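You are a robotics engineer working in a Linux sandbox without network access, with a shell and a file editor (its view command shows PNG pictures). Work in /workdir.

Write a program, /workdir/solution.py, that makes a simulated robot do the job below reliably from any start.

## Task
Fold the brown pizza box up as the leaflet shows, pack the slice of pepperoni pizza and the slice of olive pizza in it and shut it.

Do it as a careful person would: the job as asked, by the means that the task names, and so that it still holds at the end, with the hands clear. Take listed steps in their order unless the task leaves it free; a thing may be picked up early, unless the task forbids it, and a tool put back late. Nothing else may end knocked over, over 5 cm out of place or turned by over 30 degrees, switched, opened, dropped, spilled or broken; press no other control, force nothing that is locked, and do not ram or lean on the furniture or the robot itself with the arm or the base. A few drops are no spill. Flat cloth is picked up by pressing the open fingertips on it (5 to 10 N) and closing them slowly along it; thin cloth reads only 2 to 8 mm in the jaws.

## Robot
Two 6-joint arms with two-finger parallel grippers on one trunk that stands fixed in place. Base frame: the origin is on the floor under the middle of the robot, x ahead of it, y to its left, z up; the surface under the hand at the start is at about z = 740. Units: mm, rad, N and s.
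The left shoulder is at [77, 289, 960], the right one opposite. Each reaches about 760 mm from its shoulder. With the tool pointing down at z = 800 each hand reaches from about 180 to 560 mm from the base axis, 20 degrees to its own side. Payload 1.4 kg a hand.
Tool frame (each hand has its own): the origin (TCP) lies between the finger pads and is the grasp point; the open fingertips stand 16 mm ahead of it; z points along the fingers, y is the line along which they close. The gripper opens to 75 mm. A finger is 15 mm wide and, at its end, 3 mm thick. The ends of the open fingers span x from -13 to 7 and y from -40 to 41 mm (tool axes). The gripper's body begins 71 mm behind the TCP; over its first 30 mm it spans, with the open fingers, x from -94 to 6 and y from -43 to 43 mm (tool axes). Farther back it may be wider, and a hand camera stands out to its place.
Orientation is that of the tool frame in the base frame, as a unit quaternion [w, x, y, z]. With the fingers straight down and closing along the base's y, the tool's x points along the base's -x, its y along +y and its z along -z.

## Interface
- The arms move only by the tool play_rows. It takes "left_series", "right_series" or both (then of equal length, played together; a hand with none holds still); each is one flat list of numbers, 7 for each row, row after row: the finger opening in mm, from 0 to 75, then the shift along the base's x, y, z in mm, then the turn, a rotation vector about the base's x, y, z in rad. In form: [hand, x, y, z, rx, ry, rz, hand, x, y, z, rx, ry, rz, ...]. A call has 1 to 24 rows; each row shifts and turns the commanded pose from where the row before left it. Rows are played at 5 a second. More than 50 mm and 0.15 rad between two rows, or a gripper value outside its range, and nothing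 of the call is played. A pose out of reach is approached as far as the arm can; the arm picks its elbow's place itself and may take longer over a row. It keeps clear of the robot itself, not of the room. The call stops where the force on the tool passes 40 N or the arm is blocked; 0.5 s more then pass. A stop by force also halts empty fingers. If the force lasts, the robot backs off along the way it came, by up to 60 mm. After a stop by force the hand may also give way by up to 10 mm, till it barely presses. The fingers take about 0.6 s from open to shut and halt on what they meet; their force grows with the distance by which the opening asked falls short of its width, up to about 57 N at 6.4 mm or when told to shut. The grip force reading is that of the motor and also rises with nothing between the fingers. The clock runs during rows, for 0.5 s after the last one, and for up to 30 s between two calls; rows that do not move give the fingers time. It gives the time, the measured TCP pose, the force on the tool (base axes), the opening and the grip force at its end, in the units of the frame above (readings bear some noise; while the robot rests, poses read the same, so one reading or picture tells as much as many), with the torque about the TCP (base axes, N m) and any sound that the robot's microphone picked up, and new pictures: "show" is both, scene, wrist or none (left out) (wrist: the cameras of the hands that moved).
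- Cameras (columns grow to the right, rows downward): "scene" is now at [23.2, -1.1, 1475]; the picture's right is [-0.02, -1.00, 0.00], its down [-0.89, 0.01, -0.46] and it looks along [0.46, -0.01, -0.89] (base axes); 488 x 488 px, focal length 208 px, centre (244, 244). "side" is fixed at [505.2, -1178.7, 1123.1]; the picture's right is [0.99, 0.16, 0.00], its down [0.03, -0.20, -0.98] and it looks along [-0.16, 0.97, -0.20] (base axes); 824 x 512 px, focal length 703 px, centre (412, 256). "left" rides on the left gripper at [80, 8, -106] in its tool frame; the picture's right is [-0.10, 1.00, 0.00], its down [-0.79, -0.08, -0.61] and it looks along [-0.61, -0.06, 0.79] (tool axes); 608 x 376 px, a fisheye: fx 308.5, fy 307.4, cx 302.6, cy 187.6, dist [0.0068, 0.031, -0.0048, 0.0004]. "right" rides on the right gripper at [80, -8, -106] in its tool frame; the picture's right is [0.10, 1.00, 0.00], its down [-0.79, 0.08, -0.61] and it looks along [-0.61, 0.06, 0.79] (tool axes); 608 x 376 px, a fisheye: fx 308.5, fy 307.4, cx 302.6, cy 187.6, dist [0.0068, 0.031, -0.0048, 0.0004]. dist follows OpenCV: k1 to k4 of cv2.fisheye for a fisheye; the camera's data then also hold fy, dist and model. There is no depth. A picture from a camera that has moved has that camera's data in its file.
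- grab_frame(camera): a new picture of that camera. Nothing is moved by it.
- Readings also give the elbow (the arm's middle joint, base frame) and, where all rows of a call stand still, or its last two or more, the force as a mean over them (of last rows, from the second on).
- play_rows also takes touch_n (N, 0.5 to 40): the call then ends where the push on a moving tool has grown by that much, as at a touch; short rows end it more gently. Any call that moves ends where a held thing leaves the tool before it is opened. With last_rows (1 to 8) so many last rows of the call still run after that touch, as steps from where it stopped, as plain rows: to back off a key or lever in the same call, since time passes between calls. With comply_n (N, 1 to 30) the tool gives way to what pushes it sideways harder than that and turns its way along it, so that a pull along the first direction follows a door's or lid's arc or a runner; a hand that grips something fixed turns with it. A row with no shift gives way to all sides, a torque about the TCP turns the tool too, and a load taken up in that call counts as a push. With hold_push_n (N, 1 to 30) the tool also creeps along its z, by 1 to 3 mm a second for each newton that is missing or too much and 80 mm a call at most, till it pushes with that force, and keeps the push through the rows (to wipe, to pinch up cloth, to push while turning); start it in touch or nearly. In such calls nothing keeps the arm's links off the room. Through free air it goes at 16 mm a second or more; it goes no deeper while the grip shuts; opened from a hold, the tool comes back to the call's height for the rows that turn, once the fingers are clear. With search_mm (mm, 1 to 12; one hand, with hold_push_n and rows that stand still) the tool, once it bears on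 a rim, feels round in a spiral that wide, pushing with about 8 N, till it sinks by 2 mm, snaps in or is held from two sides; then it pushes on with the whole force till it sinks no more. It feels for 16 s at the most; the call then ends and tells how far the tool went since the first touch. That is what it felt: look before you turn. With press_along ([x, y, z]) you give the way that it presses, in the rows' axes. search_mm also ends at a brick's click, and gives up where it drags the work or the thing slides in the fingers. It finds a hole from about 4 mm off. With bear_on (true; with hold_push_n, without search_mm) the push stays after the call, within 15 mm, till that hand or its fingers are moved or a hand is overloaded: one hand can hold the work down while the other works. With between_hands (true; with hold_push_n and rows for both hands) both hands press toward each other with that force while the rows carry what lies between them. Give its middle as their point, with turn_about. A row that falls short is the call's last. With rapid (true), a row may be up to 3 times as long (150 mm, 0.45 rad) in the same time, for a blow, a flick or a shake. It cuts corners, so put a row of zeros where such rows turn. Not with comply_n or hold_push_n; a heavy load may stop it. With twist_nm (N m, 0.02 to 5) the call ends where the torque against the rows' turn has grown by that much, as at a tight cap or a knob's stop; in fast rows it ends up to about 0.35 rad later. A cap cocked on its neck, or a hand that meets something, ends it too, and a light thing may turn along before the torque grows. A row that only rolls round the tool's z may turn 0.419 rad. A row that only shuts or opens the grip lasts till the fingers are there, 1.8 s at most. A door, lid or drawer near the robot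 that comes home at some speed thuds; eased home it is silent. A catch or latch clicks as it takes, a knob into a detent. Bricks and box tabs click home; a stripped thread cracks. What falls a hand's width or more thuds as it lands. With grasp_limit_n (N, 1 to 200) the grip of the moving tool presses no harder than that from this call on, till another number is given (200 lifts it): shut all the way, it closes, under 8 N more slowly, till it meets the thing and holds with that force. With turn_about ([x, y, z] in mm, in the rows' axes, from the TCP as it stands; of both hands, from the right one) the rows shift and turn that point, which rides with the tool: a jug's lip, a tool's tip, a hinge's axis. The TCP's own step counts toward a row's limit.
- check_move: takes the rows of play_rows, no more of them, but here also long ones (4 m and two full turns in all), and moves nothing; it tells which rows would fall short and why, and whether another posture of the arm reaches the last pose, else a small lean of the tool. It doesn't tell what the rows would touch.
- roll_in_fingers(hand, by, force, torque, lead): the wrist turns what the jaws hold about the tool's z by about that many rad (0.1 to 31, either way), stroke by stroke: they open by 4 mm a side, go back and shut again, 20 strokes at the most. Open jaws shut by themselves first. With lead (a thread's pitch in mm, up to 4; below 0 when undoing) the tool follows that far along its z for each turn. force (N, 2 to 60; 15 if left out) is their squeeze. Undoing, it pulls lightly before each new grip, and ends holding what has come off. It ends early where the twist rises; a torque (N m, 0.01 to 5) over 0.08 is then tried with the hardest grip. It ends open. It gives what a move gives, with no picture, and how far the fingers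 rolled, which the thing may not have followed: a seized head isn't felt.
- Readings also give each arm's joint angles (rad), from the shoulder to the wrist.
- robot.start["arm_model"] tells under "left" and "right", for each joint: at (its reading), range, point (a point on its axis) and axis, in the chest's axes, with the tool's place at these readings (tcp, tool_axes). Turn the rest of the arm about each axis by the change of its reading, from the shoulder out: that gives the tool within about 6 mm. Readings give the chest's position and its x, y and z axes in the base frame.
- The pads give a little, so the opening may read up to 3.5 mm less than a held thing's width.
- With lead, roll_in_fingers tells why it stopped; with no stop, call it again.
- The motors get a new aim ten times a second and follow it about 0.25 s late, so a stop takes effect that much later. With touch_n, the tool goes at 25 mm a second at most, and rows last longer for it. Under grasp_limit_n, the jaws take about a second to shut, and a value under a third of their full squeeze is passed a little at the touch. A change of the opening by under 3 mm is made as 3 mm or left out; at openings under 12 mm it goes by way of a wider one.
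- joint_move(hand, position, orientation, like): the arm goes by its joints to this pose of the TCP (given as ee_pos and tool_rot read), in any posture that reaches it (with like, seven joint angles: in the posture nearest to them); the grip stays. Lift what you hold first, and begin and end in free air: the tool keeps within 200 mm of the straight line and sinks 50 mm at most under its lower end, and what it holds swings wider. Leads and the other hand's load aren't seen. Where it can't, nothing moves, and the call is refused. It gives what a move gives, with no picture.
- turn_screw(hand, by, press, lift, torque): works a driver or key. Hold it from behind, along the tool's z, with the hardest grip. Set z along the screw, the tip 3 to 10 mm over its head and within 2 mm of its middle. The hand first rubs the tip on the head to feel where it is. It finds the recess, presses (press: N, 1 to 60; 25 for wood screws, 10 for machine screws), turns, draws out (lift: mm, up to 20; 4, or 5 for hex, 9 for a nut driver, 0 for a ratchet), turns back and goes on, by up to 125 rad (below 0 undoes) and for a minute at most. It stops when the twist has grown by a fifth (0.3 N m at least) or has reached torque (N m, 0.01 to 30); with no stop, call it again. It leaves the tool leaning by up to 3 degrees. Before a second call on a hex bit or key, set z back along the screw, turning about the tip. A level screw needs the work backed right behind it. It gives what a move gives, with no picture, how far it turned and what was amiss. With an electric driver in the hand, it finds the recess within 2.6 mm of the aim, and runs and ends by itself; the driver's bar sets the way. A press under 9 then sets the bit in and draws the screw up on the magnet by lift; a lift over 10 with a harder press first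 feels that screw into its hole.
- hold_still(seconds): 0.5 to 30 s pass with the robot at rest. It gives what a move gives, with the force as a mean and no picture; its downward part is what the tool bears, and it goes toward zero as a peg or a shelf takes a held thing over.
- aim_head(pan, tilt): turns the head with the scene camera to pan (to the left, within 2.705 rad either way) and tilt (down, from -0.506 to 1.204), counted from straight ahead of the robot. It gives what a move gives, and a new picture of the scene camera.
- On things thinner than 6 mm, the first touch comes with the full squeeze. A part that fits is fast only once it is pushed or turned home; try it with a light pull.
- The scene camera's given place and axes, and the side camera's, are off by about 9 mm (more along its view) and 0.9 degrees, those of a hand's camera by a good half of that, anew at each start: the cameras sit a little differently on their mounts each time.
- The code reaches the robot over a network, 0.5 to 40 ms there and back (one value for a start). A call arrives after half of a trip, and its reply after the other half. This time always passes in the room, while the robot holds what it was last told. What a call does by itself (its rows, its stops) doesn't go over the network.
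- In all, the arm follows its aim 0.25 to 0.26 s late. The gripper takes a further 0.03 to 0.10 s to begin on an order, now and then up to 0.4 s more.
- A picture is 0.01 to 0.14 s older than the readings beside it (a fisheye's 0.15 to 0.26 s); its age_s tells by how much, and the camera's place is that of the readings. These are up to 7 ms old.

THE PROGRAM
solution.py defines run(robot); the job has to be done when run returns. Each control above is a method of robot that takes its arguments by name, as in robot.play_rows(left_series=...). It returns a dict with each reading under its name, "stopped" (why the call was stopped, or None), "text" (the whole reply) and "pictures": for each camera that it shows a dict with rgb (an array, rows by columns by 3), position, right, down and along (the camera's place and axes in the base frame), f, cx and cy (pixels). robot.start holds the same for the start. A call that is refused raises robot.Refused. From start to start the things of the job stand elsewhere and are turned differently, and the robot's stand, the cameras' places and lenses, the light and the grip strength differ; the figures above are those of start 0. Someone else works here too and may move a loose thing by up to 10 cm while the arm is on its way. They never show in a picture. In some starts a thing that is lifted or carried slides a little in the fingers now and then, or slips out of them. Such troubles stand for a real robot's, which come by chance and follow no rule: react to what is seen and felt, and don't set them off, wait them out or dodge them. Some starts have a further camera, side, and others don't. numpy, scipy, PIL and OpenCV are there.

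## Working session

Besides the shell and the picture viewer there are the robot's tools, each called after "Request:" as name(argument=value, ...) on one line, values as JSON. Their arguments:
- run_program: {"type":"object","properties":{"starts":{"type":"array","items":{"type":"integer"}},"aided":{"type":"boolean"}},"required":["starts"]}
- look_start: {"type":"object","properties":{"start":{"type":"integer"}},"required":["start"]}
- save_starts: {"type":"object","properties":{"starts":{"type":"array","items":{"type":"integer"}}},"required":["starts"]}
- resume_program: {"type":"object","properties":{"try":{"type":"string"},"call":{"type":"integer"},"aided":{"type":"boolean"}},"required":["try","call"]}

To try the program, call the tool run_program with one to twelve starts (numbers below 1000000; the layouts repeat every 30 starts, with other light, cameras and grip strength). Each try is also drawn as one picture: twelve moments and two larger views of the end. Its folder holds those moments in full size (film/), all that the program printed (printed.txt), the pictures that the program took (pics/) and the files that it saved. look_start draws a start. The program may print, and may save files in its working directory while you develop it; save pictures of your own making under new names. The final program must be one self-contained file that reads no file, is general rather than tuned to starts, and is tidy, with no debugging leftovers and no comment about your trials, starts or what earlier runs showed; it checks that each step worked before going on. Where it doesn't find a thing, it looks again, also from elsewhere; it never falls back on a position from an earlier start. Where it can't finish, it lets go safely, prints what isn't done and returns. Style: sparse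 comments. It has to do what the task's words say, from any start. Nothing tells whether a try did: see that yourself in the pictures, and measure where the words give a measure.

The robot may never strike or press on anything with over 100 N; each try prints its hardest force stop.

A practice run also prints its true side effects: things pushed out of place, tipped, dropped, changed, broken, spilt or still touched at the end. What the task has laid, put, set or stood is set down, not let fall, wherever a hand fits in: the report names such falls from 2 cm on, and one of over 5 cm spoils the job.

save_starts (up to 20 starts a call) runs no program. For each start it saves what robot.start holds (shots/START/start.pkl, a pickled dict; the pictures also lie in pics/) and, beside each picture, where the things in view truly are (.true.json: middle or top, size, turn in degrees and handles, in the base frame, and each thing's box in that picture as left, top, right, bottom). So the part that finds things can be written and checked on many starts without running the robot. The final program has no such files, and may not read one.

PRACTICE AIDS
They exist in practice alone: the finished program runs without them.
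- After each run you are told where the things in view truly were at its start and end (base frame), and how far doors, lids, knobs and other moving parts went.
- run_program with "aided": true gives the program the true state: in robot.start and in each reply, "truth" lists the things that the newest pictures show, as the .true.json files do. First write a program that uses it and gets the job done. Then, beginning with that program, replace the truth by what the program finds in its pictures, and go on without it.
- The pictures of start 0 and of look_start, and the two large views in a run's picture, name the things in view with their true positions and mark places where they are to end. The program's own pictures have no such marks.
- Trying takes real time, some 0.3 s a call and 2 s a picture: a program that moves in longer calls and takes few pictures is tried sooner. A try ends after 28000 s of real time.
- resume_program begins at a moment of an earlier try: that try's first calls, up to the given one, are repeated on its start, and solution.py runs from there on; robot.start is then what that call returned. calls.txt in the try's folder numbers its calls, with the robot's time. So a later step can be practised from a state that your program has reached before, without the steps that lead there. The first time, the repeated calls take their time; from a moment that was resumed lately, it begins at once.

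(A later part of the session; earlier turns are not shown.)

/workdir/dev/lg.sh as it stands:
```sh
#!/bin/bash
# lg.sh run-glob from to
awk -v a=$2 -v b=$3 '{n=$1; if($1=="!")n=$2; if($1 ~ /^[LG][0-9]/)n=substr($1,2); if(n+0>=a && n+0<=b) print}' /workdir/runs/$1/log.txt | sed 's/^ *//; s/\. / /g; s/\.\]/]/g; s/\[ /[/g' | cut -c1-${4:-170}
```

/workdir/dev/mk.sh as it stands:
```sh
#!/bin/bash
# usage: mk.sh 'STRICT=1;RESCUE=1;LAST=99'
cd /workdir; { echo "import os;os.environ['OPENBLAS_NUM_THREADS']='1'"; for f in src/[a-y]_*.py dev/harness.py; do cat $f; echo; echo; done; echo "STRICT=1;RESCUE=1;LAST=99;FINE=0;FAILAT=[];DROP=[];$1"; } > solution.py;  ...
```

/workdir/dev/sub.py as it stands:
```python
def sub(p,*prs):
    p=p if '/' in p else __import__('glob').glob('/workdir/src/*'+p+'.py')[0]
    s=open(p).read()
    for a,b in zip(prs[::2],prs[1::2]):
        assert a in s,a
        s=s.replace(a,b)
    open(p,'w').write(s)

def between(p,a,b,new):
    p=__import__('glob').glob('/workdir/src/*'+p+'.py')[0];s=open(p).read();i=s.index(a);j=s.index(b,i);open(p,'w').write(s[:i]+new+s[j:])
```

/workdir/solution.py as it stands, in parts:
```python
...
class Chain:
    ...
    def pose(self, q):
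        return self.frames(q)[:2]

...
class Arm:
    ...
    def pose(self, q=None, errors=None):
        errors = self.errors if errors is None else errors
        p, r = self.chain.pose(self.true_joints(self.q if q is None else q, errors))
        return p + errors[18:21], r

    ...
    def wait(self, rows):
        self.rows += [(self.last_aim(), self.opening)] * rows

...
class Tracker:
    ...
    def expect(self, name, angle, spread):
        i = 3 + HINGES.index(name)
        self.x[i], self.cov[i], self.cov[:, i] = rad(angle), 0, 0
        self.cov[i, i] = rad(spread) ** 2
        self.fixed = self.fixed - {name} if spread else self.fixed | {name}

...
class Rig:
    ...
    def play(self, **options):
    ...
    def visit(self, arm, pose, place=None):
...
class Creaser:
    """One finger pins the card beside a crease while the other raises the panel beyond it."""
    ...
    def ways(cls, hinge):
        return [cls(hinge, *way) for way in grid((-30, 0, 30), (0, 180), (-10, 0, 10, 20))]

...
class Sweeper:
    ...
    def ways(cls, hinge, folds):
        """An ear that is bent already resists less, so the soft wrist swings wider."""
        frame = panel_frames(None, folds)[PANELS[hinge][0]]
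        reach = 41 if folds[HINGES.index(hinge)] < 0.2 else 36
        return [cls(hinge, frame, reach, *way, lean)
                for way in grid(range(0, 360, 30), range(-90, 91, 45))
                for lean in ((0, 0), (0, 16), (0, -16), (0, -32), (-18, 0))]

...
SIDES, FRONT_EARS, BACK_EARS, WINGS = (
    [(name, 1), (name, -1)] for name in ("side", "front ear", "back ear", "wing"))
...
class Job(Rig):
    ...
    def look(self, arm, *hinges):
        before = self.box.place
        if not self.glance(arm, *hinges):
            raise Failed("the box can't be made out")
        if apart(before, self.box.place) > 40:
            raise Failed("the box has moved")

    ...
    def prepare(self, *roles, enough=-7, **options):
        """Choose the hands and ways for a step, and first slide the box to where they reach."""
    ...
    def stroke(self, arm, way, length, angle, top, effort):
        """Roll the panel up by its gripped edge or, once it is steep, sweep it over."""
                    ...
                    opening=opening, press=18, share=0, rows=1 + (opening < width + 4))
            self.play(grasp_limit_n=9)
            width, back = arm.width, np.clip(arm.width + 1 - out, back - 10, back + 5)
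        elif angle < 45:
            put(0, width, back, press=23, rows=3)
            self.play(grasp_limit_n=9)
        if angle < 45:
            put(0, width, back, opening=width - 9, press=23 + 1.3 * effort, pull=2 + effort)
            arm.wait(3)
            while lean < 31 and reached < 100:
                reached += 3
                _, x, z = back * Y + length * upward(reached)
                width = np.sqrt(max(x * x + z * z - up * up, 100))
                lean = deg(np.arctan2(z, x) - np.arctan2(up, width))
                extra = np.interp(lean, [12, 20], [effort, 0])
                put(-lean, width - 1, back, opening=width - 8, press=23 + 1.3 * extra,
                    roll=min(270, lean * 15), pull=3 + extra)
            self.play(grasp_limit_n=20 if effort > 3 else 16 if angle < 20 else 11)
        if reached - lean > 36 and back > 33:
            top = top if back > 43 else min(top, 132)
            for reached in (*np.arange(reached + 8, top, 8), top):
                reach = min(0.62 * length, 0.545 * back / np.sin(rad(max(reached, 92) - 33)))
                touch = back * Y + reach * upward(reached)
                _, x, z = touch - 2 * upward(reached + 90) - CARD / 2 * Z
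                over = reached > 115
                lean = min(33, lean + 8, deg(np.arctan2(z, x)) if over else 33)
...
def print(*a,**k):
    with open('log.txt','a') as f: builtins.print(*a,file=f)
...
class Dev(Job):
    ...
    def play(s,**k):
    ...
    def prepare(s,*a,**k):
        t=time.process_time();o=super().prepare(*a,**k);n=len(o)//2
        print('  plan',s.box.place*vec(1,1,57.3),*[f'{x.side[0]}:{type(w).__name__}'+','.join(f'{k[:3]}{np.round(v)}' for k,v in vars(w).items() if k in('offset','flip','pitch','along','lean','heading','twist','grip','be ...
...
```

```bash
cd /workdir && python3 - <<'EOF'
import sys;sys.path.insert(0,'dev')
from sub import *
sub('job','''            arm.wait(3)
            while lean < 31 and reached < 100:
                reached += 3
''','''            arm.wait(1 if effort else 3)
            while lean < 31 and reached < 100:
                reached += 6 if effort and reached < 24 else 3
''','''20 if effort > 3 else 16 if angle < 20 else 11''','''7 + 3 * max(effort, 3) if angle < 20 else 11''')
EOF
dev/mk.sh 'STRICT=0;RESCUE=0;LAST=13'; cat >> solution.py <<'EOF'
def exp(job):
    for hinge in (*WINGS,'flap'):
        arm,way=job.prepare(Creaser.ways(hinge))
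        job.visit(arm,way.pose(0,75,22,75))
        for effort in (3,4,5):
            job.look(arm)
            job.stroke(arm,way,38,0,115,effort);job.play()
            print('R',hinge,effort,job.robot.live.get(hinge))
            if job.robot.live.get(hinge)>3: break
        job.box.expect(hinge,job.robot.live.get(hinge),3)
EOF
dev/lg.sh 095_start219 715 745 175
```

```text
715 tuck_flap:2614 l[-1 106 43] lag[1.4 -2 -1 ] w0.0 g41.2 F[1 -0 0] |  353 73 741 -14.0 0
716 tuck_flap:2614 l[1 105 41] lag[-0.8 -1.4 1.1] w0.0 g40.7 F[0 0 1] |  353 73 741 -14.0 0
717 tuck_flap:2614 l[1 104 41] lag[-0.7 0 0.5] w0.0 g39.9 F[-0 0 1] |  353 73 741 -14.0 0
718 tuck_flap:2616 l[2 97 43] lag[-1.8 -0.5 -1 ] w0.0 g40.2 F[2 -0 -1] |  353 73 741 -14.0 0
719 tuck_flap:2621 l[1 95 43] lag[-1.1 1.3 -1 ] w0.0 g40.3 F[1 2 -1] r[20 -64 113] lag[-0.3 -0.8 0.6] w34.3 g0.1 F[-0 -1 2] | lid=72 flap=68 353 73 741 -14.0 0
720 tuck_flap:2621 l[1 94 43] lag[-1.3 2.3 -1.4] w0.0 g40.6 F[1 2 -1] r[20 -64 99] lag[0.9 -0.9 0.3] w34.5 g0.5 F[-1 -3 2] | lid=75 flap=83 354 73 741 -14.0 0
721 tuck_flap:2621 l[2 94 43] lag[-1.7 2.2 -1.3] w0.0 g40.7 F[1 5 -2] r[21 -58 91] lag[-1.2 -3.3 -4.5] w34.7 g0.8 F[0 -4 2] | lid=78 flap=102 354 73 741 -13.0 0
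722 tuck_flap:2621 l[2 94 43] lag[-1.7 2.2 -1.3] w0.0 g40.9 F[2 2 -1] r[21 -60 84] lag[-1.3 -1.3 1.9] w34.7 g1.2 F[1 -3 2] | lid=79 354 73 741 -13.0 0
723 tuck_flap:2621 l[1 94 43] lag[-1.3 2.2 -1.3] w0.0 g40.4 F[0 3 0] r[21 -60 85] lag[-1.4 -1.4 1.5] w34.7 g1.2 F[1 -4 2] |  354 73 741 -13.0 0
724 tuck_flap:2621 l[1 94 43] lag[-1.3 2.3 -1.4] w0.0 g40.9 F[1 5 -1] r[22 -60 78] lag[-2.3 -3.3 -3.9] w34.7 g1.2 F[-0 -3 2] | lid=81 355 73 741 -13.0 0
725 tuck_flap:2621 l[1 94 43] lag[-1.3 2.3 -1.4] w0.0 g40.1 F[2 3 0] r[22 -61 74] lag[-2.5 -2.2 0.1] w34.7 g0.4 F[1 -4 1] | flap=100 356 73 741 -12.0 0
726 tuck_flap:2621 l[0 94 43] lag[-0.5 2.4 -1 ] w0.0 g41.4 F[1 3 1] r[22 -62 73] lag[-1.7 -1.4 1.5] w34.7 g1.3 F[1 -2 2] | lid=83 flap=97 355 73 741 -13.0 0
727 tuck_flap:2621 l[0 94 43] lag[-0.5 2.4 -1 ] w0.0 g40.5 F[1 4 -0] r[22 -63 68] lag[-1.9 -2.3 -2.2] w34.7 g1.3 F[-0 -4 2] |  355 73 741 -13.0 0
728 tuck_flap:2621 l[0 94 43] lag[-0.5 2.4 -1 ] w0.0 g40.6 F[1 4 -1] r[22 -62 68] lag[-2.5 -2.9 -2.1] w34.7 g1.1 F[1 -2 1] | lid=84 355 73 741 -13.0 0
729 tuck_flap:2621 l[0 94 43] lag[-0.5 2.4 -1 ] w0.0 g40.9 F[0 2 -1] r[21 -64 65] lag[-1.2 -1.6 1.2] w34.5 g0.8 F[1 -1 1] | flap=94 355 73 741 -13.0 0
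730 press_lid:2628 l[0 95 42] lag[-0.1 0.9 -0.4] w0.0 g40.6 F[0 1 -0] r[20 -71 54] lag[-0.2 -4.1 -9.3] w65.5 g0.0 F[1 -0 12] | lid=88 flap=90 351 55 741 -15.0 0
731 press_lid:2628 r[20 -71 53] lag[-0.3 -3.6 -8.4] w65.3 g0.0 F[1 2 15] |  351 55 741 -15.0 0
732 press_lid:2628 r[20 -71 53] lag[-0 -3.2 -8.4] w65.3 g0.1 F[0 2 15] |  351 55 741 -15.0 0
733 shut:2569 l[3 116 98] lag[-1.5 -1.1 -4.8] w0.0 g40.4 F[-1 -1 -1] r[17 -82 92] lag[2.7 -0.9 1.7] w65.6 g0.0 F[-0 -0 -1] |  351 55 741 -15.0 0
734 travel:1227 l[-205 363 228] lag[-0 1.3 -0.7] w0.0 g41.2 F[0 -1 -2] |  351 55 741 -15.0 0
735 travel:1227 r[178 -75 491] lag[-215.6 -15.3 -302.9] w74.6 g0.1 F[-1 -0 1] |  351 55 741 -15.0 0
736 travel:1227 r[-37 -92 186] lag[-0 1.2 1.9] w74.6 g0.2 F[-0 0 0] |  351 55 741 -15.0 0
737 turned_out:1961 r[-39 -91 186] lag[1.4 0.6 1.4] w74.6 g0.2 F[0 0 1] |  351 55 741 -15.0 0
L738 recognise 0 [-2.6 -0.8 -0.5] back=86/86 lid=90/88 flap=85/90 w+=93/93 w-=93/90
739 covered:2576 r[-38 -70 186] lag[1.3 0.6 1.4] w74.6 g0.0 F[-0 -0 0] |  351 55 741 -15.0 0
741 travel:1227 r[32 -538 228] lag[-1.1 1.1 1.4] w74.6 g0.0 F[0 0 0] |  351 55 741 -15.0 0
```

Request:
resume_program(try="095_start215", call=402, aided=true)

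```text
start 215: the program ran to its end; ended at 986 s after 33 calls; force stops 0; side effects: none; picture: runs/101_start215/film.png
truly, at the start (base frame, mm): brown pizza box middle [442.0, 63.0, 741.0], turned -17.0 degrees; slice of pepperoni pizza middle [369.0, -365.0, 761.0], turned -105.0 degrees; brown pizza box inside top [443.0, 64.0, 743.0], turned -17.0 degrees; slice of olive pizza middle [377.0, -258.0, 761.0], turned 77.0 degrees; brown pizza box left lid wing middle [413.0, 312.0, 741.0], turned to 0.0 degrees (shut 90.0, open 0.0); wooden serving board middle [373.0, -312.0, 746.0], turned -5.0 degrees; brown pizza box left back ear middle [371.0, 205.0, 741.0], turned to 0.0 degrees (shut 90.0, open 0.0); brown pizza box inner wall middle [393.0, -100.0, 741.0], turned to 0.0 degrees (shut 90.0, open 0.0); brown pizza box lid flap middle [540.0, 380.0, 741.0], turned to 0.0 degrees (shut 90.0, open 0.0); brown pizza box lid middle [509.0, 279.0, 741.0], turned to 0.0 degrees (shut 90.0, open 0.0); brown pizza box wall top middle [400.0, -74.0, 741.0], turned to -0.0 degrees (shut 90.0, open 0.0); brown pizza box front wall middle [409.0, -48.0, 741.0], turned to -0.0 degrees (shut 90.0, open 0.0); brown pizza box left front ear middle [302.0, -17.0, 741.0], turned to -0.0 degrees (shut 90.0, open 0.0); brown pizza box back wall middle [476.0, 173.0, 741.0], turned to -0.0 degrees (shut 90.0, open 0.0); brown pizza box right front ear middle [514.0, -82.0, 741.0], turned to -0.0 degrees (shut 90.0, open 0.0); brown pizza box left side middle [337.0, 95.0, 741.0], turned to 0.0 degrees (shut 90.0, open 0.0)
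truly, at the end (base frame, mm): brown pizza box middle [392.0, 155.0, 741.0], turned -5.0 degrees; slice of pepperoni pizza middle [369.0, -365.0, 761.0], turned -105.0 degrees; brown pizza box inside top [393.0, 156.0, 743.0], turned -5.0 degrees; slice of olive pizza middle [377.0, -258.0, 761.0], turned 77.0 degrees; brown pizza box lid flap middle [420.0, 485.0, 748.0], turned to 18.3 degrees (shut 90.0, open 0.0); brown pizza box lid middle [411.0, 380.0, 741.0], turned to 0.0 degrees (shut 90.0, open 0.0); brown pizza box right lid wing middle [512.0, 375.0, 744.0], turned to 7.3 degrees (shut 90.0, open 0.0); brown pizza box left lid wing middle [312.0, 392.0, 748.0], turned to 20.2 degrees (shut 90.0, open 0.0); brown pizza box back wall middle [402.0, 270.0, 741.0], turned to -0.0 degrees (shut 90.0, open 0.0); brown pizza box right back ear middle [459.0, 238.0, 766.0], turned to 89.9 degrees (shut 90.0, open 0.0); brown pizza box left back ear middle [340.0, 248.0, 766.0], turned to 90.0 degrees (shut 90.0, open 0.0); wooden serving board middle [373.0, -312.0, 746.0], turned -5.0 degrees; brown pizza box right side middle [479.0, 147.0, 766.0], turned to 89.9 degrees (shut 90.0, open 0.0); brown pizza box left side middle [306.0, 162.0, 766.0], turned to 89.2 degrees (shut 90.0, open 0.0); brown pizza box inner wall middle [385.0, 70.0, 766.0], turned to 88.5 degrees (shut 90.0, open 0.0); brown pizza box wall top middle [385.0, 66.0, 789.0], turned to 90.7 degrees (shut 90.0, open 0.0)
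truly, parts that move: brown pizza box left lid wing turns from 90 (shut) to 0 (open) degrees: 0 at the start, 0 to 49.4 on the way, 20.2 at the end; brown pizza box left back ear turns from 90 (shut) to 0 (open) degrees: 0 at the start, 0 to 90 on the way, 90 at the end; brown pizza box inner wall turns from 90 (shut) to 0 (open) degrees: 0 at the start, 0 to 88.5 on the way, 88.5 at the end; brown pizza box lid flap turns from 90 (shut) to 0 (open) degrees: 0 at the start, 0 to 46.6 on the way, 18.3 at the end; brown pizza box lid turns from 90 (shut) to 0 (open) degrees: 0 at the start, 0 to 0 on the way, 0 at the end; brown pizza box wall top turns from 90 (shut) to 0 (open) degrees: -0 at the start, -0 to 90.7 on the way, 90.7 at the end; brown pizza box front wall turns from 90 (shut) to 0 (open) degrees: -0 at the start, -0 to 89.4 on the way, 89.4 at the end; brown pizza box left front ear turns from 90 (shut) to 0 (open) degrees: -0 at the start, -0 to 89.6 on the way, 89.6 at the end
```

```bash
cd /workdir; grep "stroke\|^!\|^R\|FINAL" runs/101_start215/log.txt | grep -v "w7[45]\.\| g0.[0-2] F\[-\?[0-2] -\?[0-2] -\?[0-3]\]" | sed 's/^ *//; s/\. / /g; s/\.\]/]/g; s/\[ /[/g' | cut -c1-130
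```

```text
RESUMED /workdir/runs/095_start215/ck10.key
411 stroke:2128 l[89 236 -2] lag[-2 2.2 1.4] w58.3 g11.2 F[3 -1 16] | w+=2 393 156 742 -5.0 0
412 stroke:2144 l[72 235 8] lag[11.7 3.3 8.2] w44.9 g0.0 F[3 0 18] | w+=7 393 156 742 -5.0 0
R ('wing', 1) 3 7.3
422 stroke:2128 l[-95 235 -1] lag[7.6 2.6 0.4] w62.0 g9.5 F[-5 -1 21] |  392 157 742 -5.0 0
423 stroke:2144 l[-89 236 14] lag[7 2 2.6] w49.9 g3.9 F[-5 0 24] | w-=49 392 157 742 -5.0 0
R ('wing', -1) 3 20.2
433 stroke:2128 l[1 324 -1] lag[-1.1 -5.7 1.3] w57.6 g13.3 F[0 3 15] |  393 158 742 -5.0 0
434 stroke:2144 l[2 319 13] lag[-1.5 -4.6 3.6] w47.2 g0.9 F[-0 6 19] | flap=47 393 158 742 -5.0 0
R flap 3 18.3
```

```bash
cd /workdir && python3 - <<'EOF'
import sys;sys.path.insert(0,'dev')
from sub import *
sub('job','''7 + 3 * max(effort, 3) if angle < 20 else 11''','''max(16, 10 + 3 * effort) if angle < 20 else 11''')
EOF
for r in runs/092* runs/095*; do echo "$(basename $r) $(grep 'recognise.*lid=' $r/log.txt | tail -1 | sed 's/.*\]//') $(grep 'press_lid' $r/log.txt | tail -1 | sed 's/.* [lr]\[/[/; s/|.*//; s/\. / /g')"; done; dev/lg.sh 095_start216 765 800 150; grep -n "carry\|plan" runs/095_start216/log.txt | tail -8
```

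```text
092_start110  back=89/88 lid=93/95 flap=85/85 w+=93/90 w-=93/94 [ 6 -68 42.] lag[-6.1 -6.2 2.6] w66.0 g0.1 F[-1 -1 -0.] 
092_start111  back=88/88 lid=91/94 flap=85/85 w+=93/90 w-=93/93 [ 2 -73 42.] lag[-2.1 -2.2 3.1] w66.3 g0.1 F[-2 -1 0.] 
092_start112  back=87/87 lid=92/95 flap=85/85 w+=93/90 w-=93/93 [ 0 -74 42.] lag[-0.1 -0.4 3.1] w66.4 g0.0 F[0 0 1.] 
092_start113  back=88/89 lid=91/94 flap=85/86 w+=93/90 w-=93/94 [ 5 -71 42.] lag[-4.6 -3.5 3.9] w66.0 g0.0 F[-1 -0 0.] 
092_start114  back=88/87 lid=93/94 flap=85/86 w+=93/90 w-=93/94 [ -1 -76 41.] lag[1.4 1.3 3.9] w66.0 g0.1 F[-2 -2 1.] 
092_start115  back=89/88 lid=89/95 flap=85/85 w+=93/91 w-=93/93 [ 0 -78 43.] lag[-0.2 3.1 1.9] w65.8 g0.0 F[-0 -2 3.] 
092_start116  back=89/87 lid=94/94 flap=85/85 w+=93/90 w-=93/92 [ -4 -76 41.] lag[3.8 1.3 3.7] w66.1 g0.0 F[-1 0 2.] 
092_start117  back=89/86 lid=91/94 flap=85/86 w+=93/91 w-=93/92 [ 5 -73 42.] lag[-4.7 -1.3 3.3] w65.5 g0.1 F[-2 -0 -0.] 
092_start118  back=88/89 lid=94/94 flap=85/86 w+=93/90 w-=93/92 [ -0 -74 42.] lag[ 0.4 -0.9 3.8] w66.1 g0.1 F[ 0 -0 0.] 
092_start119  back=88/87 lid=91/94 flap=85/85 w+=93/90 w-=93/93 [ -1 -75 42.] lag[ 0.9 -0.1 3.7] w65.5 g0.0 F[-2 0 1.] 
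092_start129  back=89/87 lid=93/94 flap=85/86 w+=93/90 w-=93/93 [ -1 -75 42.] lag[1.2 0.6 2.7] w66.3 g0.1 F[1 0 2.] 
092_start131  back=89/88 lid=89/94 flap=85/85 w+=93/90 w-=93/94 [ 1 -74 40.] lag[-1.1 -0.1 4 ] w66.1 g0.1 F[1 1 1.] 
095_start212  back=89/88 lid=91/94 flap=85/86 w+=93/94 w-=93/90 [ 2 -70 45.] lag[-2.3 -4.4 0.6] w65.9 g0.0 F[-1 -0 1.] 
095_start213  back=90/88 lid=90/94 flap=85/86 w+=93/90 w-=93/93 [ 3 -73 40.] lag[-3.3 -1.3 4.1] w65.6 g0.1 F[-2 -2 1.] 
095_start215  
095_start216  
095_start219  back=86/86 lid=90/88 flap=85/90 w+=93/93 w-=93/90 [ 20 -71 53.] lag[-0 -3.2 -8.4] w65.3 g0.1 F[ 0 2 15.] 
095_start220  back=88/88 lid=91/94 flap=85/85 w+=93/94 w-=93/90 [ 4 -71 45.] lag[-3.8 -3.8 0.9] w65.7 g0.0 F[-1 -1 0.] 
765 travel:1227 r[108 -591 234] lag[-0 -2.8 -3 ] w59.4 g0.0 F[1 0 0] |  335 125 741 -19.0 0
766 travel:1227 l[-18 27 159] lag[3.1 1.7 2.5] w75.0 g0.0 F[0 -0 1] |  335 125 741 -19.0 0
767 spot_slices:2391 l[-18 27 159] lag[3 1.7 2.5] w75.0 g0.0 F[-0 -0 1] |  335 125 741 -19.0 0
769 find_slices:2416 l[-18 27 159] lag[3 1.7 2.5] w75.0 g0.0 F[-0 -0 1] |  335 125 741 -19.0 0
L770 l ok0.51 e[-2.1 -1.6 -0.3] 
772 travel:1227 l[94 -33 71] lag[-0.6 -2.1 1.3] w44.9 g0.1 F[-2 1 -1] |  335 125 741 -19.0 0
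773 pinch:2072 l[96 -34 72] lag[-3.1 -1.4 0.5] w44.9 g0.0 F[-2 1 0] |  335 125 741 -19.0 0
L774 l NO0.02 e[-2.1 -1.6 -0.3] 
! 774 FAILED the box can't be made out shut:2555 prepare:2823 prepare:2039 carry:2826 carry:2047 pinch:2072 look:1928
775 travel:1227 l[-7 18 128] lag[6.3 -1.3 0.6] w75.0 g0.2 F[2 -1 0] |  335 125 741 -19.0 0
776 inspect:1950 l[-7 18 128] lag[6.4 -1.4 0.9] w75.0 g0.0 F[1 -1 -0] |  335 125 741 -19.0 0
L777 l ok0.65 e[-2.5 -1.6 -0.4] 
779 travel:1227 l[97 -34 72] lag[-2.7 1.1 2.4] w44.9 g0.0 F[-1 1 -0] |  335 125 741 -19.0 0
780 pinch:2072 l[97 -34 72] lag[-2.7 1.1 2.4] w44.9 g0.0 F[-2 1 -0] |  335 125 741 -19.0 0
L781 l NO-0.04 e[-2.5 -1.6 -0.4] 
! 781 FAILED the box can't be made out shut:2555 prepare:2823 prepare:2039 carry:2826 carry:2047 pinch:2072 look:1928
782 travel:1227 l[-4 19 127] lag[2.5 -2.3 1 ] w75.0 g0.0 F[1 -1 -0] |  335 125 741 -19.0 0
783 inspect:1950 l[-3 19 127] lag[2.4 -2.3 1 ] w75.0 g0.1 F[1 -1 0] |  335 125 741 -19.0 0
L784 l ok0.64 e[-2.2 -2.3 -0.4] be-=90-5 
786 travel:1227 l[100 -34 74] lag[-5.7 1.3 0.6] w44.9 g0.1 F[-2 1 -0] |  335 125 741 -19.0 0
787 pinch:2072 l[100 -34 74] lag[-5.6 1.3 0.6] w44.9 g0.1 F[-2 1 0] |  335 125 741 -19.0 0
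L788 l NO0.03 e[-2.2 -2.3 -0.4] be-=90-5 
! 788 FAILED the box can't be made out shut:2555 prepare:2823 prepare:2039 carry:2826 carry:2047 pinch:2072 look:1928
789 travel:1227 l[-4 17 130] lag[3.2 -0.6 -1.5] w75.0 g0.1 F[2 -2 -0] |  335 125 741 -19.0 0
790 inspect:1950 l[-4 17 130] lag[3.1 -0.6 -1.5] w75.0 g0.1 F[1 -1 -0] |  335 125 741 -19.0 0
L791 l ok0.61 e[-1.8 -3.9 -0.1] be-=90-5 
793 travel:1227 l[97 -35 72] lag[-3.2 2.3 2.4] w44.9 g0.0 F[-2 2 0] |  335 125 741 -19.0 0
794 pinch:2072 l[98 -36 72] lag[-4.1 2.7 1.8] w44.9 g0.1 F[-2 1 -0] |  335 125 741 -19.0 0
L795 l NO0.00 e[-1.8 -3.9 -0.1] be-=90-5 
! 795 FAILED the box can't be made out shut:2555 prepare:2823 prepare:2039 carry:2826 carry:2047 pinch:2072 look:1928
796 travel:1227 l[-6 17 127] lag[5 -0.3 1.1] w75.0 g0.0 F[1 -0 -0] |  335 125 741 -19.0 0
797 inspect:1950 l[-6 17 127] lag[4.9 -0.3 1.1] w75.0 g0.1 F[1 -1 0] |  335 125 741 -19.0 0
L798 l ok0.63 e[-2.3 -3  -0.4] be-=90-5 
800 travel:1227 l[95 -33 72] lag[-0.9 0.2 2 ] w44.9 g0.0 F[-2 1 -1] |  335 125 741 -19.0 0
813:  carry l ('side', 1) [316.1 124.9 -18.9] [367.8 109.5   3.6]
817:! 788 FAILED the box can't be made out shut:2555 prepare:2823 prepare:2039 carry:2826 carry:2047 pinch:2072 look:1928
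821:  carry l ('side', 1) [316.5 123.3 -18.6] [330.5 176.6  11.2]
825:! 795 FAILED the box can't be made out shut:2555 prepare:2823 prepare:2039 carry:2826 carry:2047 pinch:2072 look:1928
829:  carry l ('side', 1) [316.  124.3 -18.9] [334.7 118.3  15. ]
833:! 802 FAILED the box can't be made out shut:2555 prepare:2823 prepare:2039 carry:2826 carry:2047 pinch:2072 look:1928
837:  carry l ('side', 1) [315.6 125.4 -18.8] [335.4 169.3  11.8]
841:! 809 FAILED the box can't be made out shut:2555 prepare:2823 prepare:2039 carry:2826 carry:2047 pinch:2072 look:1928
```

```bash
cd /workdir && cat src/c_track.py; cat dev/ev.py
```

```text
def edge_samples(step=5.0):
    """Points on the cut edges and creases: panel, place, direction, and the panel across."""
    names, rows = list(PANELS), []
    for name, (parent, point, out, outline) in PANELS.items():
        children = [child for child in HINGES if PANELS[child][0] == name]
        for a, b in zip(outline, np.roll(outline, -1, 0)):
            if any(max(abs((v - PANELS[c][1]) @ PANELS[c][2]) for v in (a, b)) < 0.1
                   for c in children):
                continue
            crease = parent and max(abs((v - point) @ out) for v in (a, b)) < 0.1
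            count = int(norm(b - a) / step)
            for t in (np.arange(count) + 0.5) / max(count, 1):
                rows.append([names.index(name), *(a + (b - a) * t), *unit(b - a),
                             names.index(parent) if crease else -1])
    rows = np.array(rows)
    return rows[:, 0].astype(int), rows[:, 1:4], rows[:, 4:7], rows[:, 7].astype(int)


def carried_by(name):
    return [] if name == "base" else [name] + carried_by(PANELS[name][0])


SAMPLES = edge_samples()
CARRIES = np.array([[hinge in carried_by(name) for hinge in HINGES] for name in PANELS])
HULLS = [cv2.convexHull(panel[3][:, :2].astype("f4"))[:, 0].astype(float)
         for panel in PANELS.values()]
OUTWARDS = [(np.roll(hull, -1, 0) - hull) @ np.array([[0, -1], [1, 0]]) for hull in HULLS]
RIMS = [np.vstack([np.linspace(a, b, int(norm(b - a) / 20) + 1, endpoint=False)
                   for a, b in zip(outline, np.roll(outline, -1, 0))])
        for *_, outline in PANELS.values()]
OUTLINE, GROOVE, FLUTES, STEP = range(4)
Fit = namedtuple("Fit", "mark quality x cov missed")
RIDGE = [list(PANELS).index(name) for name in ("top", "inner")]


def cast(frames, origin, rays):
    """How far along each ray each panel lies; inf where the ray misses it."""
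    hits = []
    for (p, r), hull, outward in zip(frames.values(), HULLS, OUTWARDS):
        start, way = (origin - p) @ r, r.T @ rays.T
        far = -start[2] / (way[2] + 1e-12)
        spot = start[:2, None] + way[:2] * far
        within = (outward @ spot <= dot(hull, outward)[:, None]).all(0)
        hits.append(np.where(within & (far > 0), far, np.inf))
    return np.array(hits).T


def sample(image, pixels):
    u = pixels.astype("f4").reshape(len(pixels), -1, 2)
    return cv2.remap(image, u, None, cv2.INTER_LINEAR,
                     borderMode=cv2.BORDER_REPLICATE).reshape(pixels.shape[:-1])


def silhouette(view, frames):
    mask = np.zeros(view.free.shape, "u1")
    for (p, r), rim in zip(frames.values(), RIMS):
        cv2.fillPoly(mask, [np.int32(view.pixel(p + rim @ r.T) * 8 + 0.5)], 1, shift=3)
    return mask


class Edges:
    """The edges of the box that a view should show: outlines, flat creases and edges over card."""

    def __init__(self, view, frames, without=(), border=5):
        panel, spot, way, across = SAMPLES
        origins, rots = (np.array(v) for v in zip(*frames.values()))
        point = origins[panel] + np.einsum("nij,nj->ni", rots[panel], spot)
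        keep = view.inside(view.pixel(point), border)
        keep &= view.pick(view.free, point) >= (border > 0)
        keep &= ~CARRIES[:, [HINGES.index(hinge) for hinge in without]].any(1)[panel]
        panel, point, way, across = panel[keep], point[keep], way[keep], across[keep]
        along, normal = np.einsum("nij,nj->ni", rots[panel], way), rots[panel][:, :, 2]
        out, sight = cross(along, normal), unit(view.p - point)
        facing, hits, rows = dot(sight, normal), cast(frames, view.p, -sight), np.arange(len(panel))
        hits[rows, panel] = hits[rows, np.where(across < 0, panel, across)] = np.inf
        seen = hits.min(1) > norm(point - view.p, axis=1) - 1.5
        flat = (across >= 0) & (dot(normal, rots[across][:, :, 2]) > 0.97)
        bent, aside = (across >= 0) & ~flat, unit(cross(along, sight))
        point = point + np.where(bent[:, None], aside, normal) * np.sign(facing)[:, None] * CARD / 2
        pixel = view.pixel(point)
        slopes = (view.pixel(point[:, None] + 0.1 * np.eye(3)) - pixel[:, None]) * 10
        run = np.einsum("nij,ni->nj", slopes, along)
        side = unit(run) @ np.array([[0, 1], [-1, 0]])
        side *= np.sign(np.einsum("nij,ni,nj->n", slopes, out, side))[:, None]
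        gain = np.einsum("nij,nj->ni", slopes, side)
        beyond = view.ray(pixel + side * (2 + 5 * norm(gain, axis=1))[:, None])
        outline = ~flat & np.isinf(cast(frames, view.p, beyond).min(1))
        raised = (across < 0) & (point[:, 2] > TABLE + 9)
        keep = seen & (outline | raised | flat & ~np.isin(panel, RIDGE))
        keep &= (np.abs(facing) > 0.12) | raised & (dot(sight, out) > 0)
        cut = np.abs(dot(gain, normal)) * CARD * (dot(sight, out) > 0) * (across < 0)
        kind = np.select([flat, raised & (cut > 2) & (np.abs(way[:, 1]) > 0.7), outline],
                         [GROOVE, FLUTES, OUTLINE], STEP)
        self.panel, self.point, self.pixel = panel[keep], point[keep], pixel[keep]
        self.side, self.run, self.gain = side[keep], run[keep], gain[keep]
        self.outline, self.kind = outline[keep], kind[keep]
        self.wide = np.where(flat, np.maximum(4 * dot(gain, out), 2), cut)[keep]

    def strength(self, view, offsets):
        """How much the picture looks like each edge at some offsets across it."""
        def at(image, shift, along=(-1.7, 0, 1.7)):
            moved = (offsets[own] + np.reshape(shift, (-1, 1)))[..., None] * self.side[own, None]
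            return np.array(
                [sample(image, (self.pixel + self.run * by)[own, None] + moved) for by in along])

        def light(shift):
            return at(view.light, shift).mean(0)

        def warmth(shift):
            return at(view.warmth, shift).mean(0)

        marks = np.zeros(offsets.shape)
        for kind in set(self.kind):
            own = self.kind == kind
            wide = self.wide[own]
            if kind == OUTLINE:
                marks[own] = (warmth(-1) - warmth(1)) / (light(-3) + 20) * (light(4 + wide) > 55)
                continue
            if kind == GROOVE:
                middle = (light(0) + light(wide / 4) + light(-wide / 4)) / 3
                change = 4 * (np.minimum(light(-wide), light(wide)) - middle)
            elif kind == FLUTES:
                band = np.array(
                    [at(view.light, wide * share, range(-4, 5)) for share in (0.2, 0.5, 0.8)])
                middle, change = band.mean((0, 1)), 1.5 * band.std(1).mean(0)
            else:
                middle, change = light(0), np.abs(light(-1) - light(1))
            marks[own] = change / (middle + 20) * (warmth(wide / 3 - 1) > 0.25 * middle)
        return marks

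    def match(self, view, reach):
        """Search across each edge for its place in the picture."""
        steps = np.linspace(-1, 1, 41 if reach.max() > 6 else 21)
        offsets = reach[:, None] * steps
        score = self.strength(view, offsets)
        best, rows = (score * (1 - 0.3 * steps ** 2)).argmax(1), np.arange(len(reach))
        found = (score[rows, best] > 0.1) & (np.abs(steps[best]) < 1)
        found &= (self.kind == OUTLINE) | (reach < 12)
        return offsets[rows, best], found


def likeness(view, frames, grooves=True):
    """How well the box in that state explains the picture, in pixels of edge."""
    edges = Edges(view, frames)
    if not len(edges.kind):
        return 0
    offsets = np.tile(np.linspace(-2.5, 2.5, 5), (len(edges.kind), 1))
    most = 1 + 0.6 * (edges.kind == FLUTES)
    support = np.clip(edges.strength(view, offsets).max(1) / 0.2, 0, most) - 0.5
    support[(edges.kind == OUTLINE) & (sample(view.light, edges.pixel + 4 * edges.side) < 60)] = 0
    lengths = 5 * norm(edges.run, axis=1) * (grooves | (edges.kind != GROOVE))
    return support @ lengths + view.solid[silhouette(view, frames) > 0].sum() / 6


def misfit(view, frames):
    """The share of the box's outline at which card is missing or runs on."""
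    mask, size = silhouette(view, frames), np.ones((11, 11), "u1")
    inner, outer = cv2.erode(mask, size), cv2.dilate(mask, size)
    inner = view.tint[inner > cv2.erode(inner, None)]
    outer = view.tint[cv2.dilate(outer, None) > outer]
    wrong = (inner < -0.7).sum() + (outer > 1.3).sum()
    return (wrong + 30) / (np.count_nonzero(np.r_[inner, outer]) + 30)


def slide_to_fit(view, place, folds, doubtful, span):
    """The place within a span at which the box's outline fits the picture best."""
    edges = Edges(view, panel_frames(place, folds), doubtful, -span * 3)
    spots, gain = edges.point[edges.outline], edges.gain[edges.outline]
    spin = turn(Z, place[2])
    spots, out = (spots - vec(*place[:2], TABLE)) @ spin, unit(gain) @ spin
    if len(spots) < 20:
        return place
    size, step = vec(1, 1, 1 / 170), max(8, span / 7)
    widths = np.resize([2.5, 5, step], len(spots))[:, None]
    fit = contrast(view, view.brown, spots - out * widths, spots + out * widths)
    seeds = place + grid(*[np.arange(-span, span + 1, step)] * 3) * size

    def score(places):
        return fit(places) - norm((places - place) / size, axis=-1) / span / 50

    return best_place(score, seeds, size * step / 2)[0]


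class Tracker:
    """A Kalman filter over the box's place and folds and the errors of arms and cameras."""

    PLACE, FOLDS = slice(0, 3), slice(3, 17)
    CAMERAS = {"left": slice(17, 44), "right": slice(44, 71), "scene": slice(71, 77)}

    def __init__(self, arms):
        self.arms, self.fixed = arms, set(HINGES)
        spread = np.r_[15, 15, 0.05, np.full(14, 1e-3), Arm.SPREAD, Arm.SPREAD,
                       9, 9, 14, np.full(3, 0.015)]
        self.adopt(np.r_[np.zeros(17), Arm.MEAN, Arm.MEAN, np.zeros(6)], np.diag(spread ** 2))

    def adopt(self, x, cov):
        self.x, self.cov = x, cov
        for side, arm in self.arms.items():
            arm.errors = x[self.CAMERAS[side]].copy()

    @property
    def place(self):
        return self.x[self.PLACE].copy()

    @property
    def folds(self):
        return self.x[self.FOLDS].copy()

    def frames(self):
        return panel_frames(self.x[self.PLACE], self.x[self.FOLDS])

    def angle(self, name):
        return deg(self.x[3 + HINGES.index(name)])

    def spread(self, name):
        return deg(np.sqrt(np.diag(self.cov)[3 + HINGES.index(name)]))

    def expect(self, name, angle, spread):
        i = 3 + HINGES.index(name)
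        self.x[i], self.cov[i], self.cov[:, i] = rad(angle), 0, 0
        self.cov[i, i] = rad(spread) ** 2
        self.fixed = self.fixed - {name} if spread else self.fixed | {name}

    def loosen(self, shift):
        self.cov[:3, :3] += np.diag(vec(shift, shift, shift / 150) ** 2)

    def camera(self, view, x):
        errors, play = x[self.CAMERAS[view.name]], np.r_[x[77:], np.zeros(6)][:6]
        if view.name in self.arms:
            arm = self.arms[view.name]
            return arm.camera(arm.q + play, errors)
        return view.given[0] + errors[:3], rot_exp(errors[3:]) @ view.given[1]

    def aim(self, view):
        view.p, view.r = self.camera(view, self.x)
        return view

    def camera_twists(self, view, x):
        p, r = self.camera(view, x)
        twists = np.zeros((len(x), 6))
        for i in [*range(77)[self.CAMERAS[view.name]], *range(77, len(x))]:
            p1, r1 = self.camera(view, x + 1e-4 * (np.arange(len(x)) == i))
            spin = rot_log(r1 @ r.T) / 1e-4
            twists[i] = -np.r_[(p1 - p) / 1e-4 + cross(p, spin), spin]
        return twists

    def jacobian(self, edges, frames, twists):
        """How each edge shifts across itself with the state."""
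        twists[:3] = [*X, 0, 0, 0], [*Y, 0, 0, 0], [*cross(frames["base"][0], Z), *Z]
        for i, name in enumerate(HINGES):
            (p, r), (_, pivot, outward, _) = frames[name], PANELS[name]
            axis = r @ cross(outward, Z)
            twists[3 + i] = np.r_[cross(p + r @ pivot, axis), axis]
        jac = np.c_[edges.gain, cross(edges.point, edges.gain)] @ twists.T
        jac[:, self.FOLDS] *= CARRIES[edges.panel]
        return jac

    def update(self, view, hint, without=()):
        """Fit the state to the edges in a picture, in which the box seems to have that place."""
        prior = np.r_[self.x, np.zeros(6)]
        cov = np.diag(np.r_[np.zeros(77), np.full(6, 0.002 ** 2)])
        cov[:77, :77] = self.cov
        root = np.linalg.cholesky(cov + 1e-14 * np.eye(83))
        x, twists = prior, self.camera_twists(view, prior)
        for share in (None, 0.8, 0.5, 0.3, 0.15, 0, 0):
            view.p, view.r = self.camera(view, x)
            frames = panel_frames(x[self.PLACE], x[self.FOLDS])
            edges = Edges(view, frames, without)
            if len(edges.panel) < 12:
                return edges.panel, edges.panel < 0
            slopes = self.jacobian(edges, frames, twists)
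            jac = slopes @ root
            if share is None:
                shift = slopes[:, :3] @ (hint - x[:3])
                found, reach, miss = 1, 20, 0 * shift
            else:
                near = np.maximum(1.6 * norm(edges.gain, axis=1), 3)
                reach = np.maximum(np.minimum(norm(jac, axis=1), 7 * near) * share, near)
                miss, found = shift, _ = edges.match(view, reach)
            wanted = shift + slopes @ (x - prior)
            for power in (1, 1, 2, 2):
                weight = found / (1 + (miss * 3 / reach) ** 2) ** power / (reach / 2) ** 2
                weight *= np.where(edges.kind == STEP, 0.3, 1)
                info = np.eye(83) + (jac.T * weight) @ jac
                step = np.linalg.solve(info, (jac.T * weight) @ wanted)
                miss = wanted - jac @ step
            x = prior + root @ step
        view.p, view.r = self.camera(view, x)
        self.adopt(x[:77], (root @ np.linalg.solve(info, root.T))[:77, :77])
        return edges.panel, found & (np.abs(miss) < reach / 2)

    def calibrate(self, view, span):
        """Learn a camera's errors from a picture of the box at rest, if it fits."""
        before = self.x, self.cov
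        _, good = self.update(view, slide_to_fit(self.aim(view), self.place, self.folds, (), span))
        if good.sum() / (len(good) + 5) - 2 * misfit(view, self.frames()) > 0.4:
            return True
        self.adopt(*before)
        return False

    def scan(self, view, hinge):
        """Try a fold at every angle, and take the one that the picture speaks for."""
        folds, usual, spread = self.folds, self.angle(hinge), self.spread(hinge)
        angles, marks = np.r_[usual, np.arange(0, 118, 3)], []
        for angle in angles:
            folds[HINGES.index(hinge)] = rad(angle)
            marks.append(likeness(view, panel_frames(self.place, folds), False))
        marks = marks - 8 * np.log1p(((angles - usual) / max(spread, 3)) ** 2)
        self.x[3 + HINGES.index(hinge)] = rad(angles[marks.argmax()])
        return self.angle(hinge)

    def explain(self, view, place, hinges):
        """Starting from a place, search for the doubtful folds, and fit all to the edges."""
        self.loosen(norm((place - self.place) * vec(1, 1, 150)))
        self.x[:3], before = place, (np.r_[place, self.x[3:]], self.cov.copy())
        if hinges:
            self.update(view, place, hinges)
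            place, angles = self.place, [self.scan(view, hinge) for hinge in hinges]
            self.adopt(*before)
            for hinge, angle in zip(hinges, angles):
                self.expect(hinge, angle, max(self.spread(hinge), 6))
        panels, good = self.update(view, place)
        missed = [hinge for i, hinge in enumerate(HINGES, 1) if hinge not in (*self.fixed, "back")
                  and 4 + good[panels == i].sum() < 0.55 * (panels == i).sum()]
        quality = good.sum() / (len(good) + 5) - 2 * misfit(view, self.frames())
        return Fit(likeness(view, self.frames()), quality, self.x, self.cov, missed)

    def locate(self, view, hinges=(), held=False):
        """Find the box in a picture, first near where it was; tells how well that went."""
        for i, hinge in enumerate(HINGES, 3):
            self.cov[i, i] += rad(0.3 + (self.x[i] > 0.1)) ** 2 * (hinge not in self.fixed)
        start = self.x, self.cov

        def attempt(best, span, hinges):
            self.adopt(start[0].copy(), start[1].copy())
            place = best.x[:3] if best else self.place
            if span:
                place = slide_to_fit(self.aim(view), self.place, self.folds, hinges, span)
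            fit = self.explain(view, place, hinges)
            return best if best and best.mark + 30 + span > fit.mark else fit

        best = attempt(None, 0, hinges)
        for span, enough in [(16, 0.75)] if held else [(32, 0.75), (126, 0.5)]:
            if best.quality < enough:
                best = attempt(best, span, hinges)
        if set(best.missed) - set(hinges) and not held:
            suspects = [hinge for hinge in HINGES if hinge in (*hinges, *best.missed)]
            refolded = attempt(best, 0, suspects)
            best = refolded if best.quality > 0.15 or refolded.quality > 0.5 else best
        self.adopt(*(best[2:4] if best.quality > 0.3 else start))
        self.aim(view)
        return best.quality

    def recognise(self, view, states, held):
        """Which of some sets of folds the picture shows; None if it shows none of them."""
        start, fits = (self.x, self.cov), []
        for state in states:
            self.adopt(start[0].copy(), start[1].copy())
            for hinge, (angle, spread) in state.items():
                self.expect(hinge, angle, spread)
            if self.locate(view, held=held) > 0.3:
                fits.append(
                    (likeness(view, self.frames(), False), state, self.fixed, self.x, self.cov))
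        _, state, self.fixed, *fit = max(fits, key=lambda fit: fit[0],
                                         default=(0, None, self.fixed, *start))
        self.adopt(*fit)
        return state

    def see_fingertips(self, view):
        """The open fingertips in the picture tell where the camera sits on the hand."""
        arm = self.arms[view.name]
        value = gaussian_filter(view.rgb.max(2).astype("f4"), 0.6)
        tips = np.array([[6, sign * (arm.width / 2 + 1), 0] for sign in (-1, 1)])

        def predict(x):
            view.p, view.r = self.camera(view, x)
            p, r = arm.pose(errors=x[self.CAMERAS[arm.side]])
            return view.pixel(p + tips @ r.T).ravel()

        seen = []
        for u in predict(self.x).reshape(2, 2):
            left, top = int(u[0]) - 45, int(u[1]) - 45
            patch = cv2.resize(value[top:top + 110, left:left + 90], None, fx=4, fy=4,
                               interpolation=cv2.INTER_CUBIC)
            level = (np.percentile(patch[-40:], 10) + np.median(patch[:120])) / 2
            labels = cv2.connectedComponents((patch < level).astype("u1"))[1]
            rows, cols = np.nonzero(labels == np.bincount(labels[-1], minlength=2)[1:].argmax() + 1)
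            if len(rows) < 500:
                return False
            end = (rows > rows.min() + 4) & (rows < rows.min() + 12)
            if rows.min() == 0 or not 4 < np.ptp(cols[end]) < 48:
                return False
            seen += [left + (cols[end].mean() + 0.5) / 4 - 0.5, top + rows.min() / 4 - 0.5]
        x = self.x
        for _ in range(3):
            now, jac = predict(x), np.zeros((4, 77))
            for i in range(77)[self.CAMERAS[arm.side]][21:]:
                jac[:, i] = (predict(x + 1e-4 * (np.arange(77) == i)) - now) / 1e-4
            error = seen - now + jac @ (x - self.x)
            doubt = np.linalg.inv(jac @ self.cov @ jac.T + 0.6 * np.eye(4))
            gain = self.cov @ jac.T @ doubt
            x = self.x + gain @ error
        if error @ doubt @ error > 30:
            return False
        self.adopt(x, self.cov - gain @ jac @ self.cov)
        return True
"""Offline access to recorded pictures."""
import os;os.environ['OMP_NUM_THREADS']=os.environ['OPENBLAS_NUM_THREADS']='1'
exec(open('/workdir/dev/ld.py').read())
cv2.setNumThreads(1)
def short(n): return n if isinstance(n,str) else ''.join(w[0] for w in n[0].split())+('+' if n[1]>0 else '-')
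class Fake:
    class Refused(Exception): pass
    def play_rows(s,**k): return {}
    def grab_frame(s,camera): return {'pictures':{camera:s.pic}}
_J={}
def job_of(run):
    if run not in _J:
        f=Fake();f.start=pickle.load(open(sorted(glob.glob(run+'/ck*.pkl') or glob.glob('/workdir/runs/*'+run[run.rindex('_'):]+'/ck*.pkl'))[0],'rb'))[2];_J[run]=Job(f)
    return _J[run]
def load(path):
    if not path.endswith('pkl'):
        a,b,c=path.split(':');path=f'/workdir/runs/{int(a):03d}_start{b}/v/{int(c):04d}.pkl'
    rec=pickle.load(open(path,'rb'));job=job_of(path[:path.index('/v/')])
    rec['id']=':'.join(str(int(v)) for v in re.findall(r'(\d+)_start(\d+)/v/(\d+)',path)[0])
    job.robot.pic=dict(rec['pic'],rgb=cv2.imread(path[:-4]+'_'+rec['cam']+'.jpg')[...,::-1].copy())
    job.box.adopt(rec['x'].copy(),rec['cov'].copy())
    for k,(q,d,w) in rec['arms'].items(): a=job.arms[k];a.q=a.q_plan=q;a.drift=d;a.width=w
    job.board=rec.get('board')
    if job.board is None:
        run=path[:path.index('/v/')];job.board=pickle.load(open(sorted(glob.glob(run+'/ck*.pkl') or glob.glob('/workdir/runs/*'+run[run.rindex('_'):]+'/ck*.pkl'))[0],'rb'))[4][0]['board']
    job.box.fixed=rec.get('fixed',set());job.still_picture=lambda a:job.picture(a.side)
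    return job,job.picture('scene') if rec['cam']=='scene' else job.box_picture(job.arms[rec['cam']]),rec
def draw(view,frames,col=(0,255,0),im=None,k=1):
    im=cv2.resize(view.rgb,None,fx=k,fy=k,interpolation=cv2.INTER_CUBIC) if im is None else im
    for j,(name,(p,r)) in enumerate(frames.items()):
        o=p+PANELS[name][3]@r.T
        for a,b in zip(o,np.roll(o,-1,0)):
            P=a+(b-a)*np.linspace(0,1,int(norm(b-a)/3)+2)[:,None];h=cast(frames,view.p,unit(P-view.p));h[:,j]=np.inf
            for u in view.pixel(P[h.min(1)>norm(P-view.p,axis=1)-2]):
                if view.inside(u,0): u=((u+.5)*k).astype(int);im[u[1]:u[1]+2,u[0]:u[0]+2]=col
    return im
def label(im,t):
    cv2.putText(im,t,(4,16),0,.55,(0,0,0),3);cv2.putText(im,t,(4,16),0,.55,(255,255,0),1);return im
def paths(pat='06[1-4]*'): return sorted(glob.glob(f'/workdir/runs/{pat}/v/*.pkl'))
def ck(run,i):
    n,first,start,A,D=pickle.load(open(f'/workdir/runs/{run}/ck{i}.pkl','rb'));f=Fake();f.start=start;job=Job(f)
    for o,d in zip((job,job.left,job.right,job.box),D): vars(o).update(d)
    return job
def relook(i,k=1):
    job,v,rec=load(i);job.box.fixed=rec.get('fixed',set());f0=job.box.frames();im=draw(v,f0,(0,128,255),k=k)
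    w=job.box.locate(v,rec['hinges'] or (),rec.get('held',False));x=job.box.x
    e=' '.join(f'{short(h)}={a:.0f}{job.box.angle(h)-a:+.0f}' for h,a in rec['live'].items() if abs(job.box.angle(h)-a)>4)
    print(i,f'{w:.2f}',None if rec['place'] is None else np.round((job.box.place-rec['place']-rec['offset'])*vec(1,1,57.3),1),e)
    return label(draw(v,job.box.frames(),im=im,k=k) if w>.3 else im,i)
```

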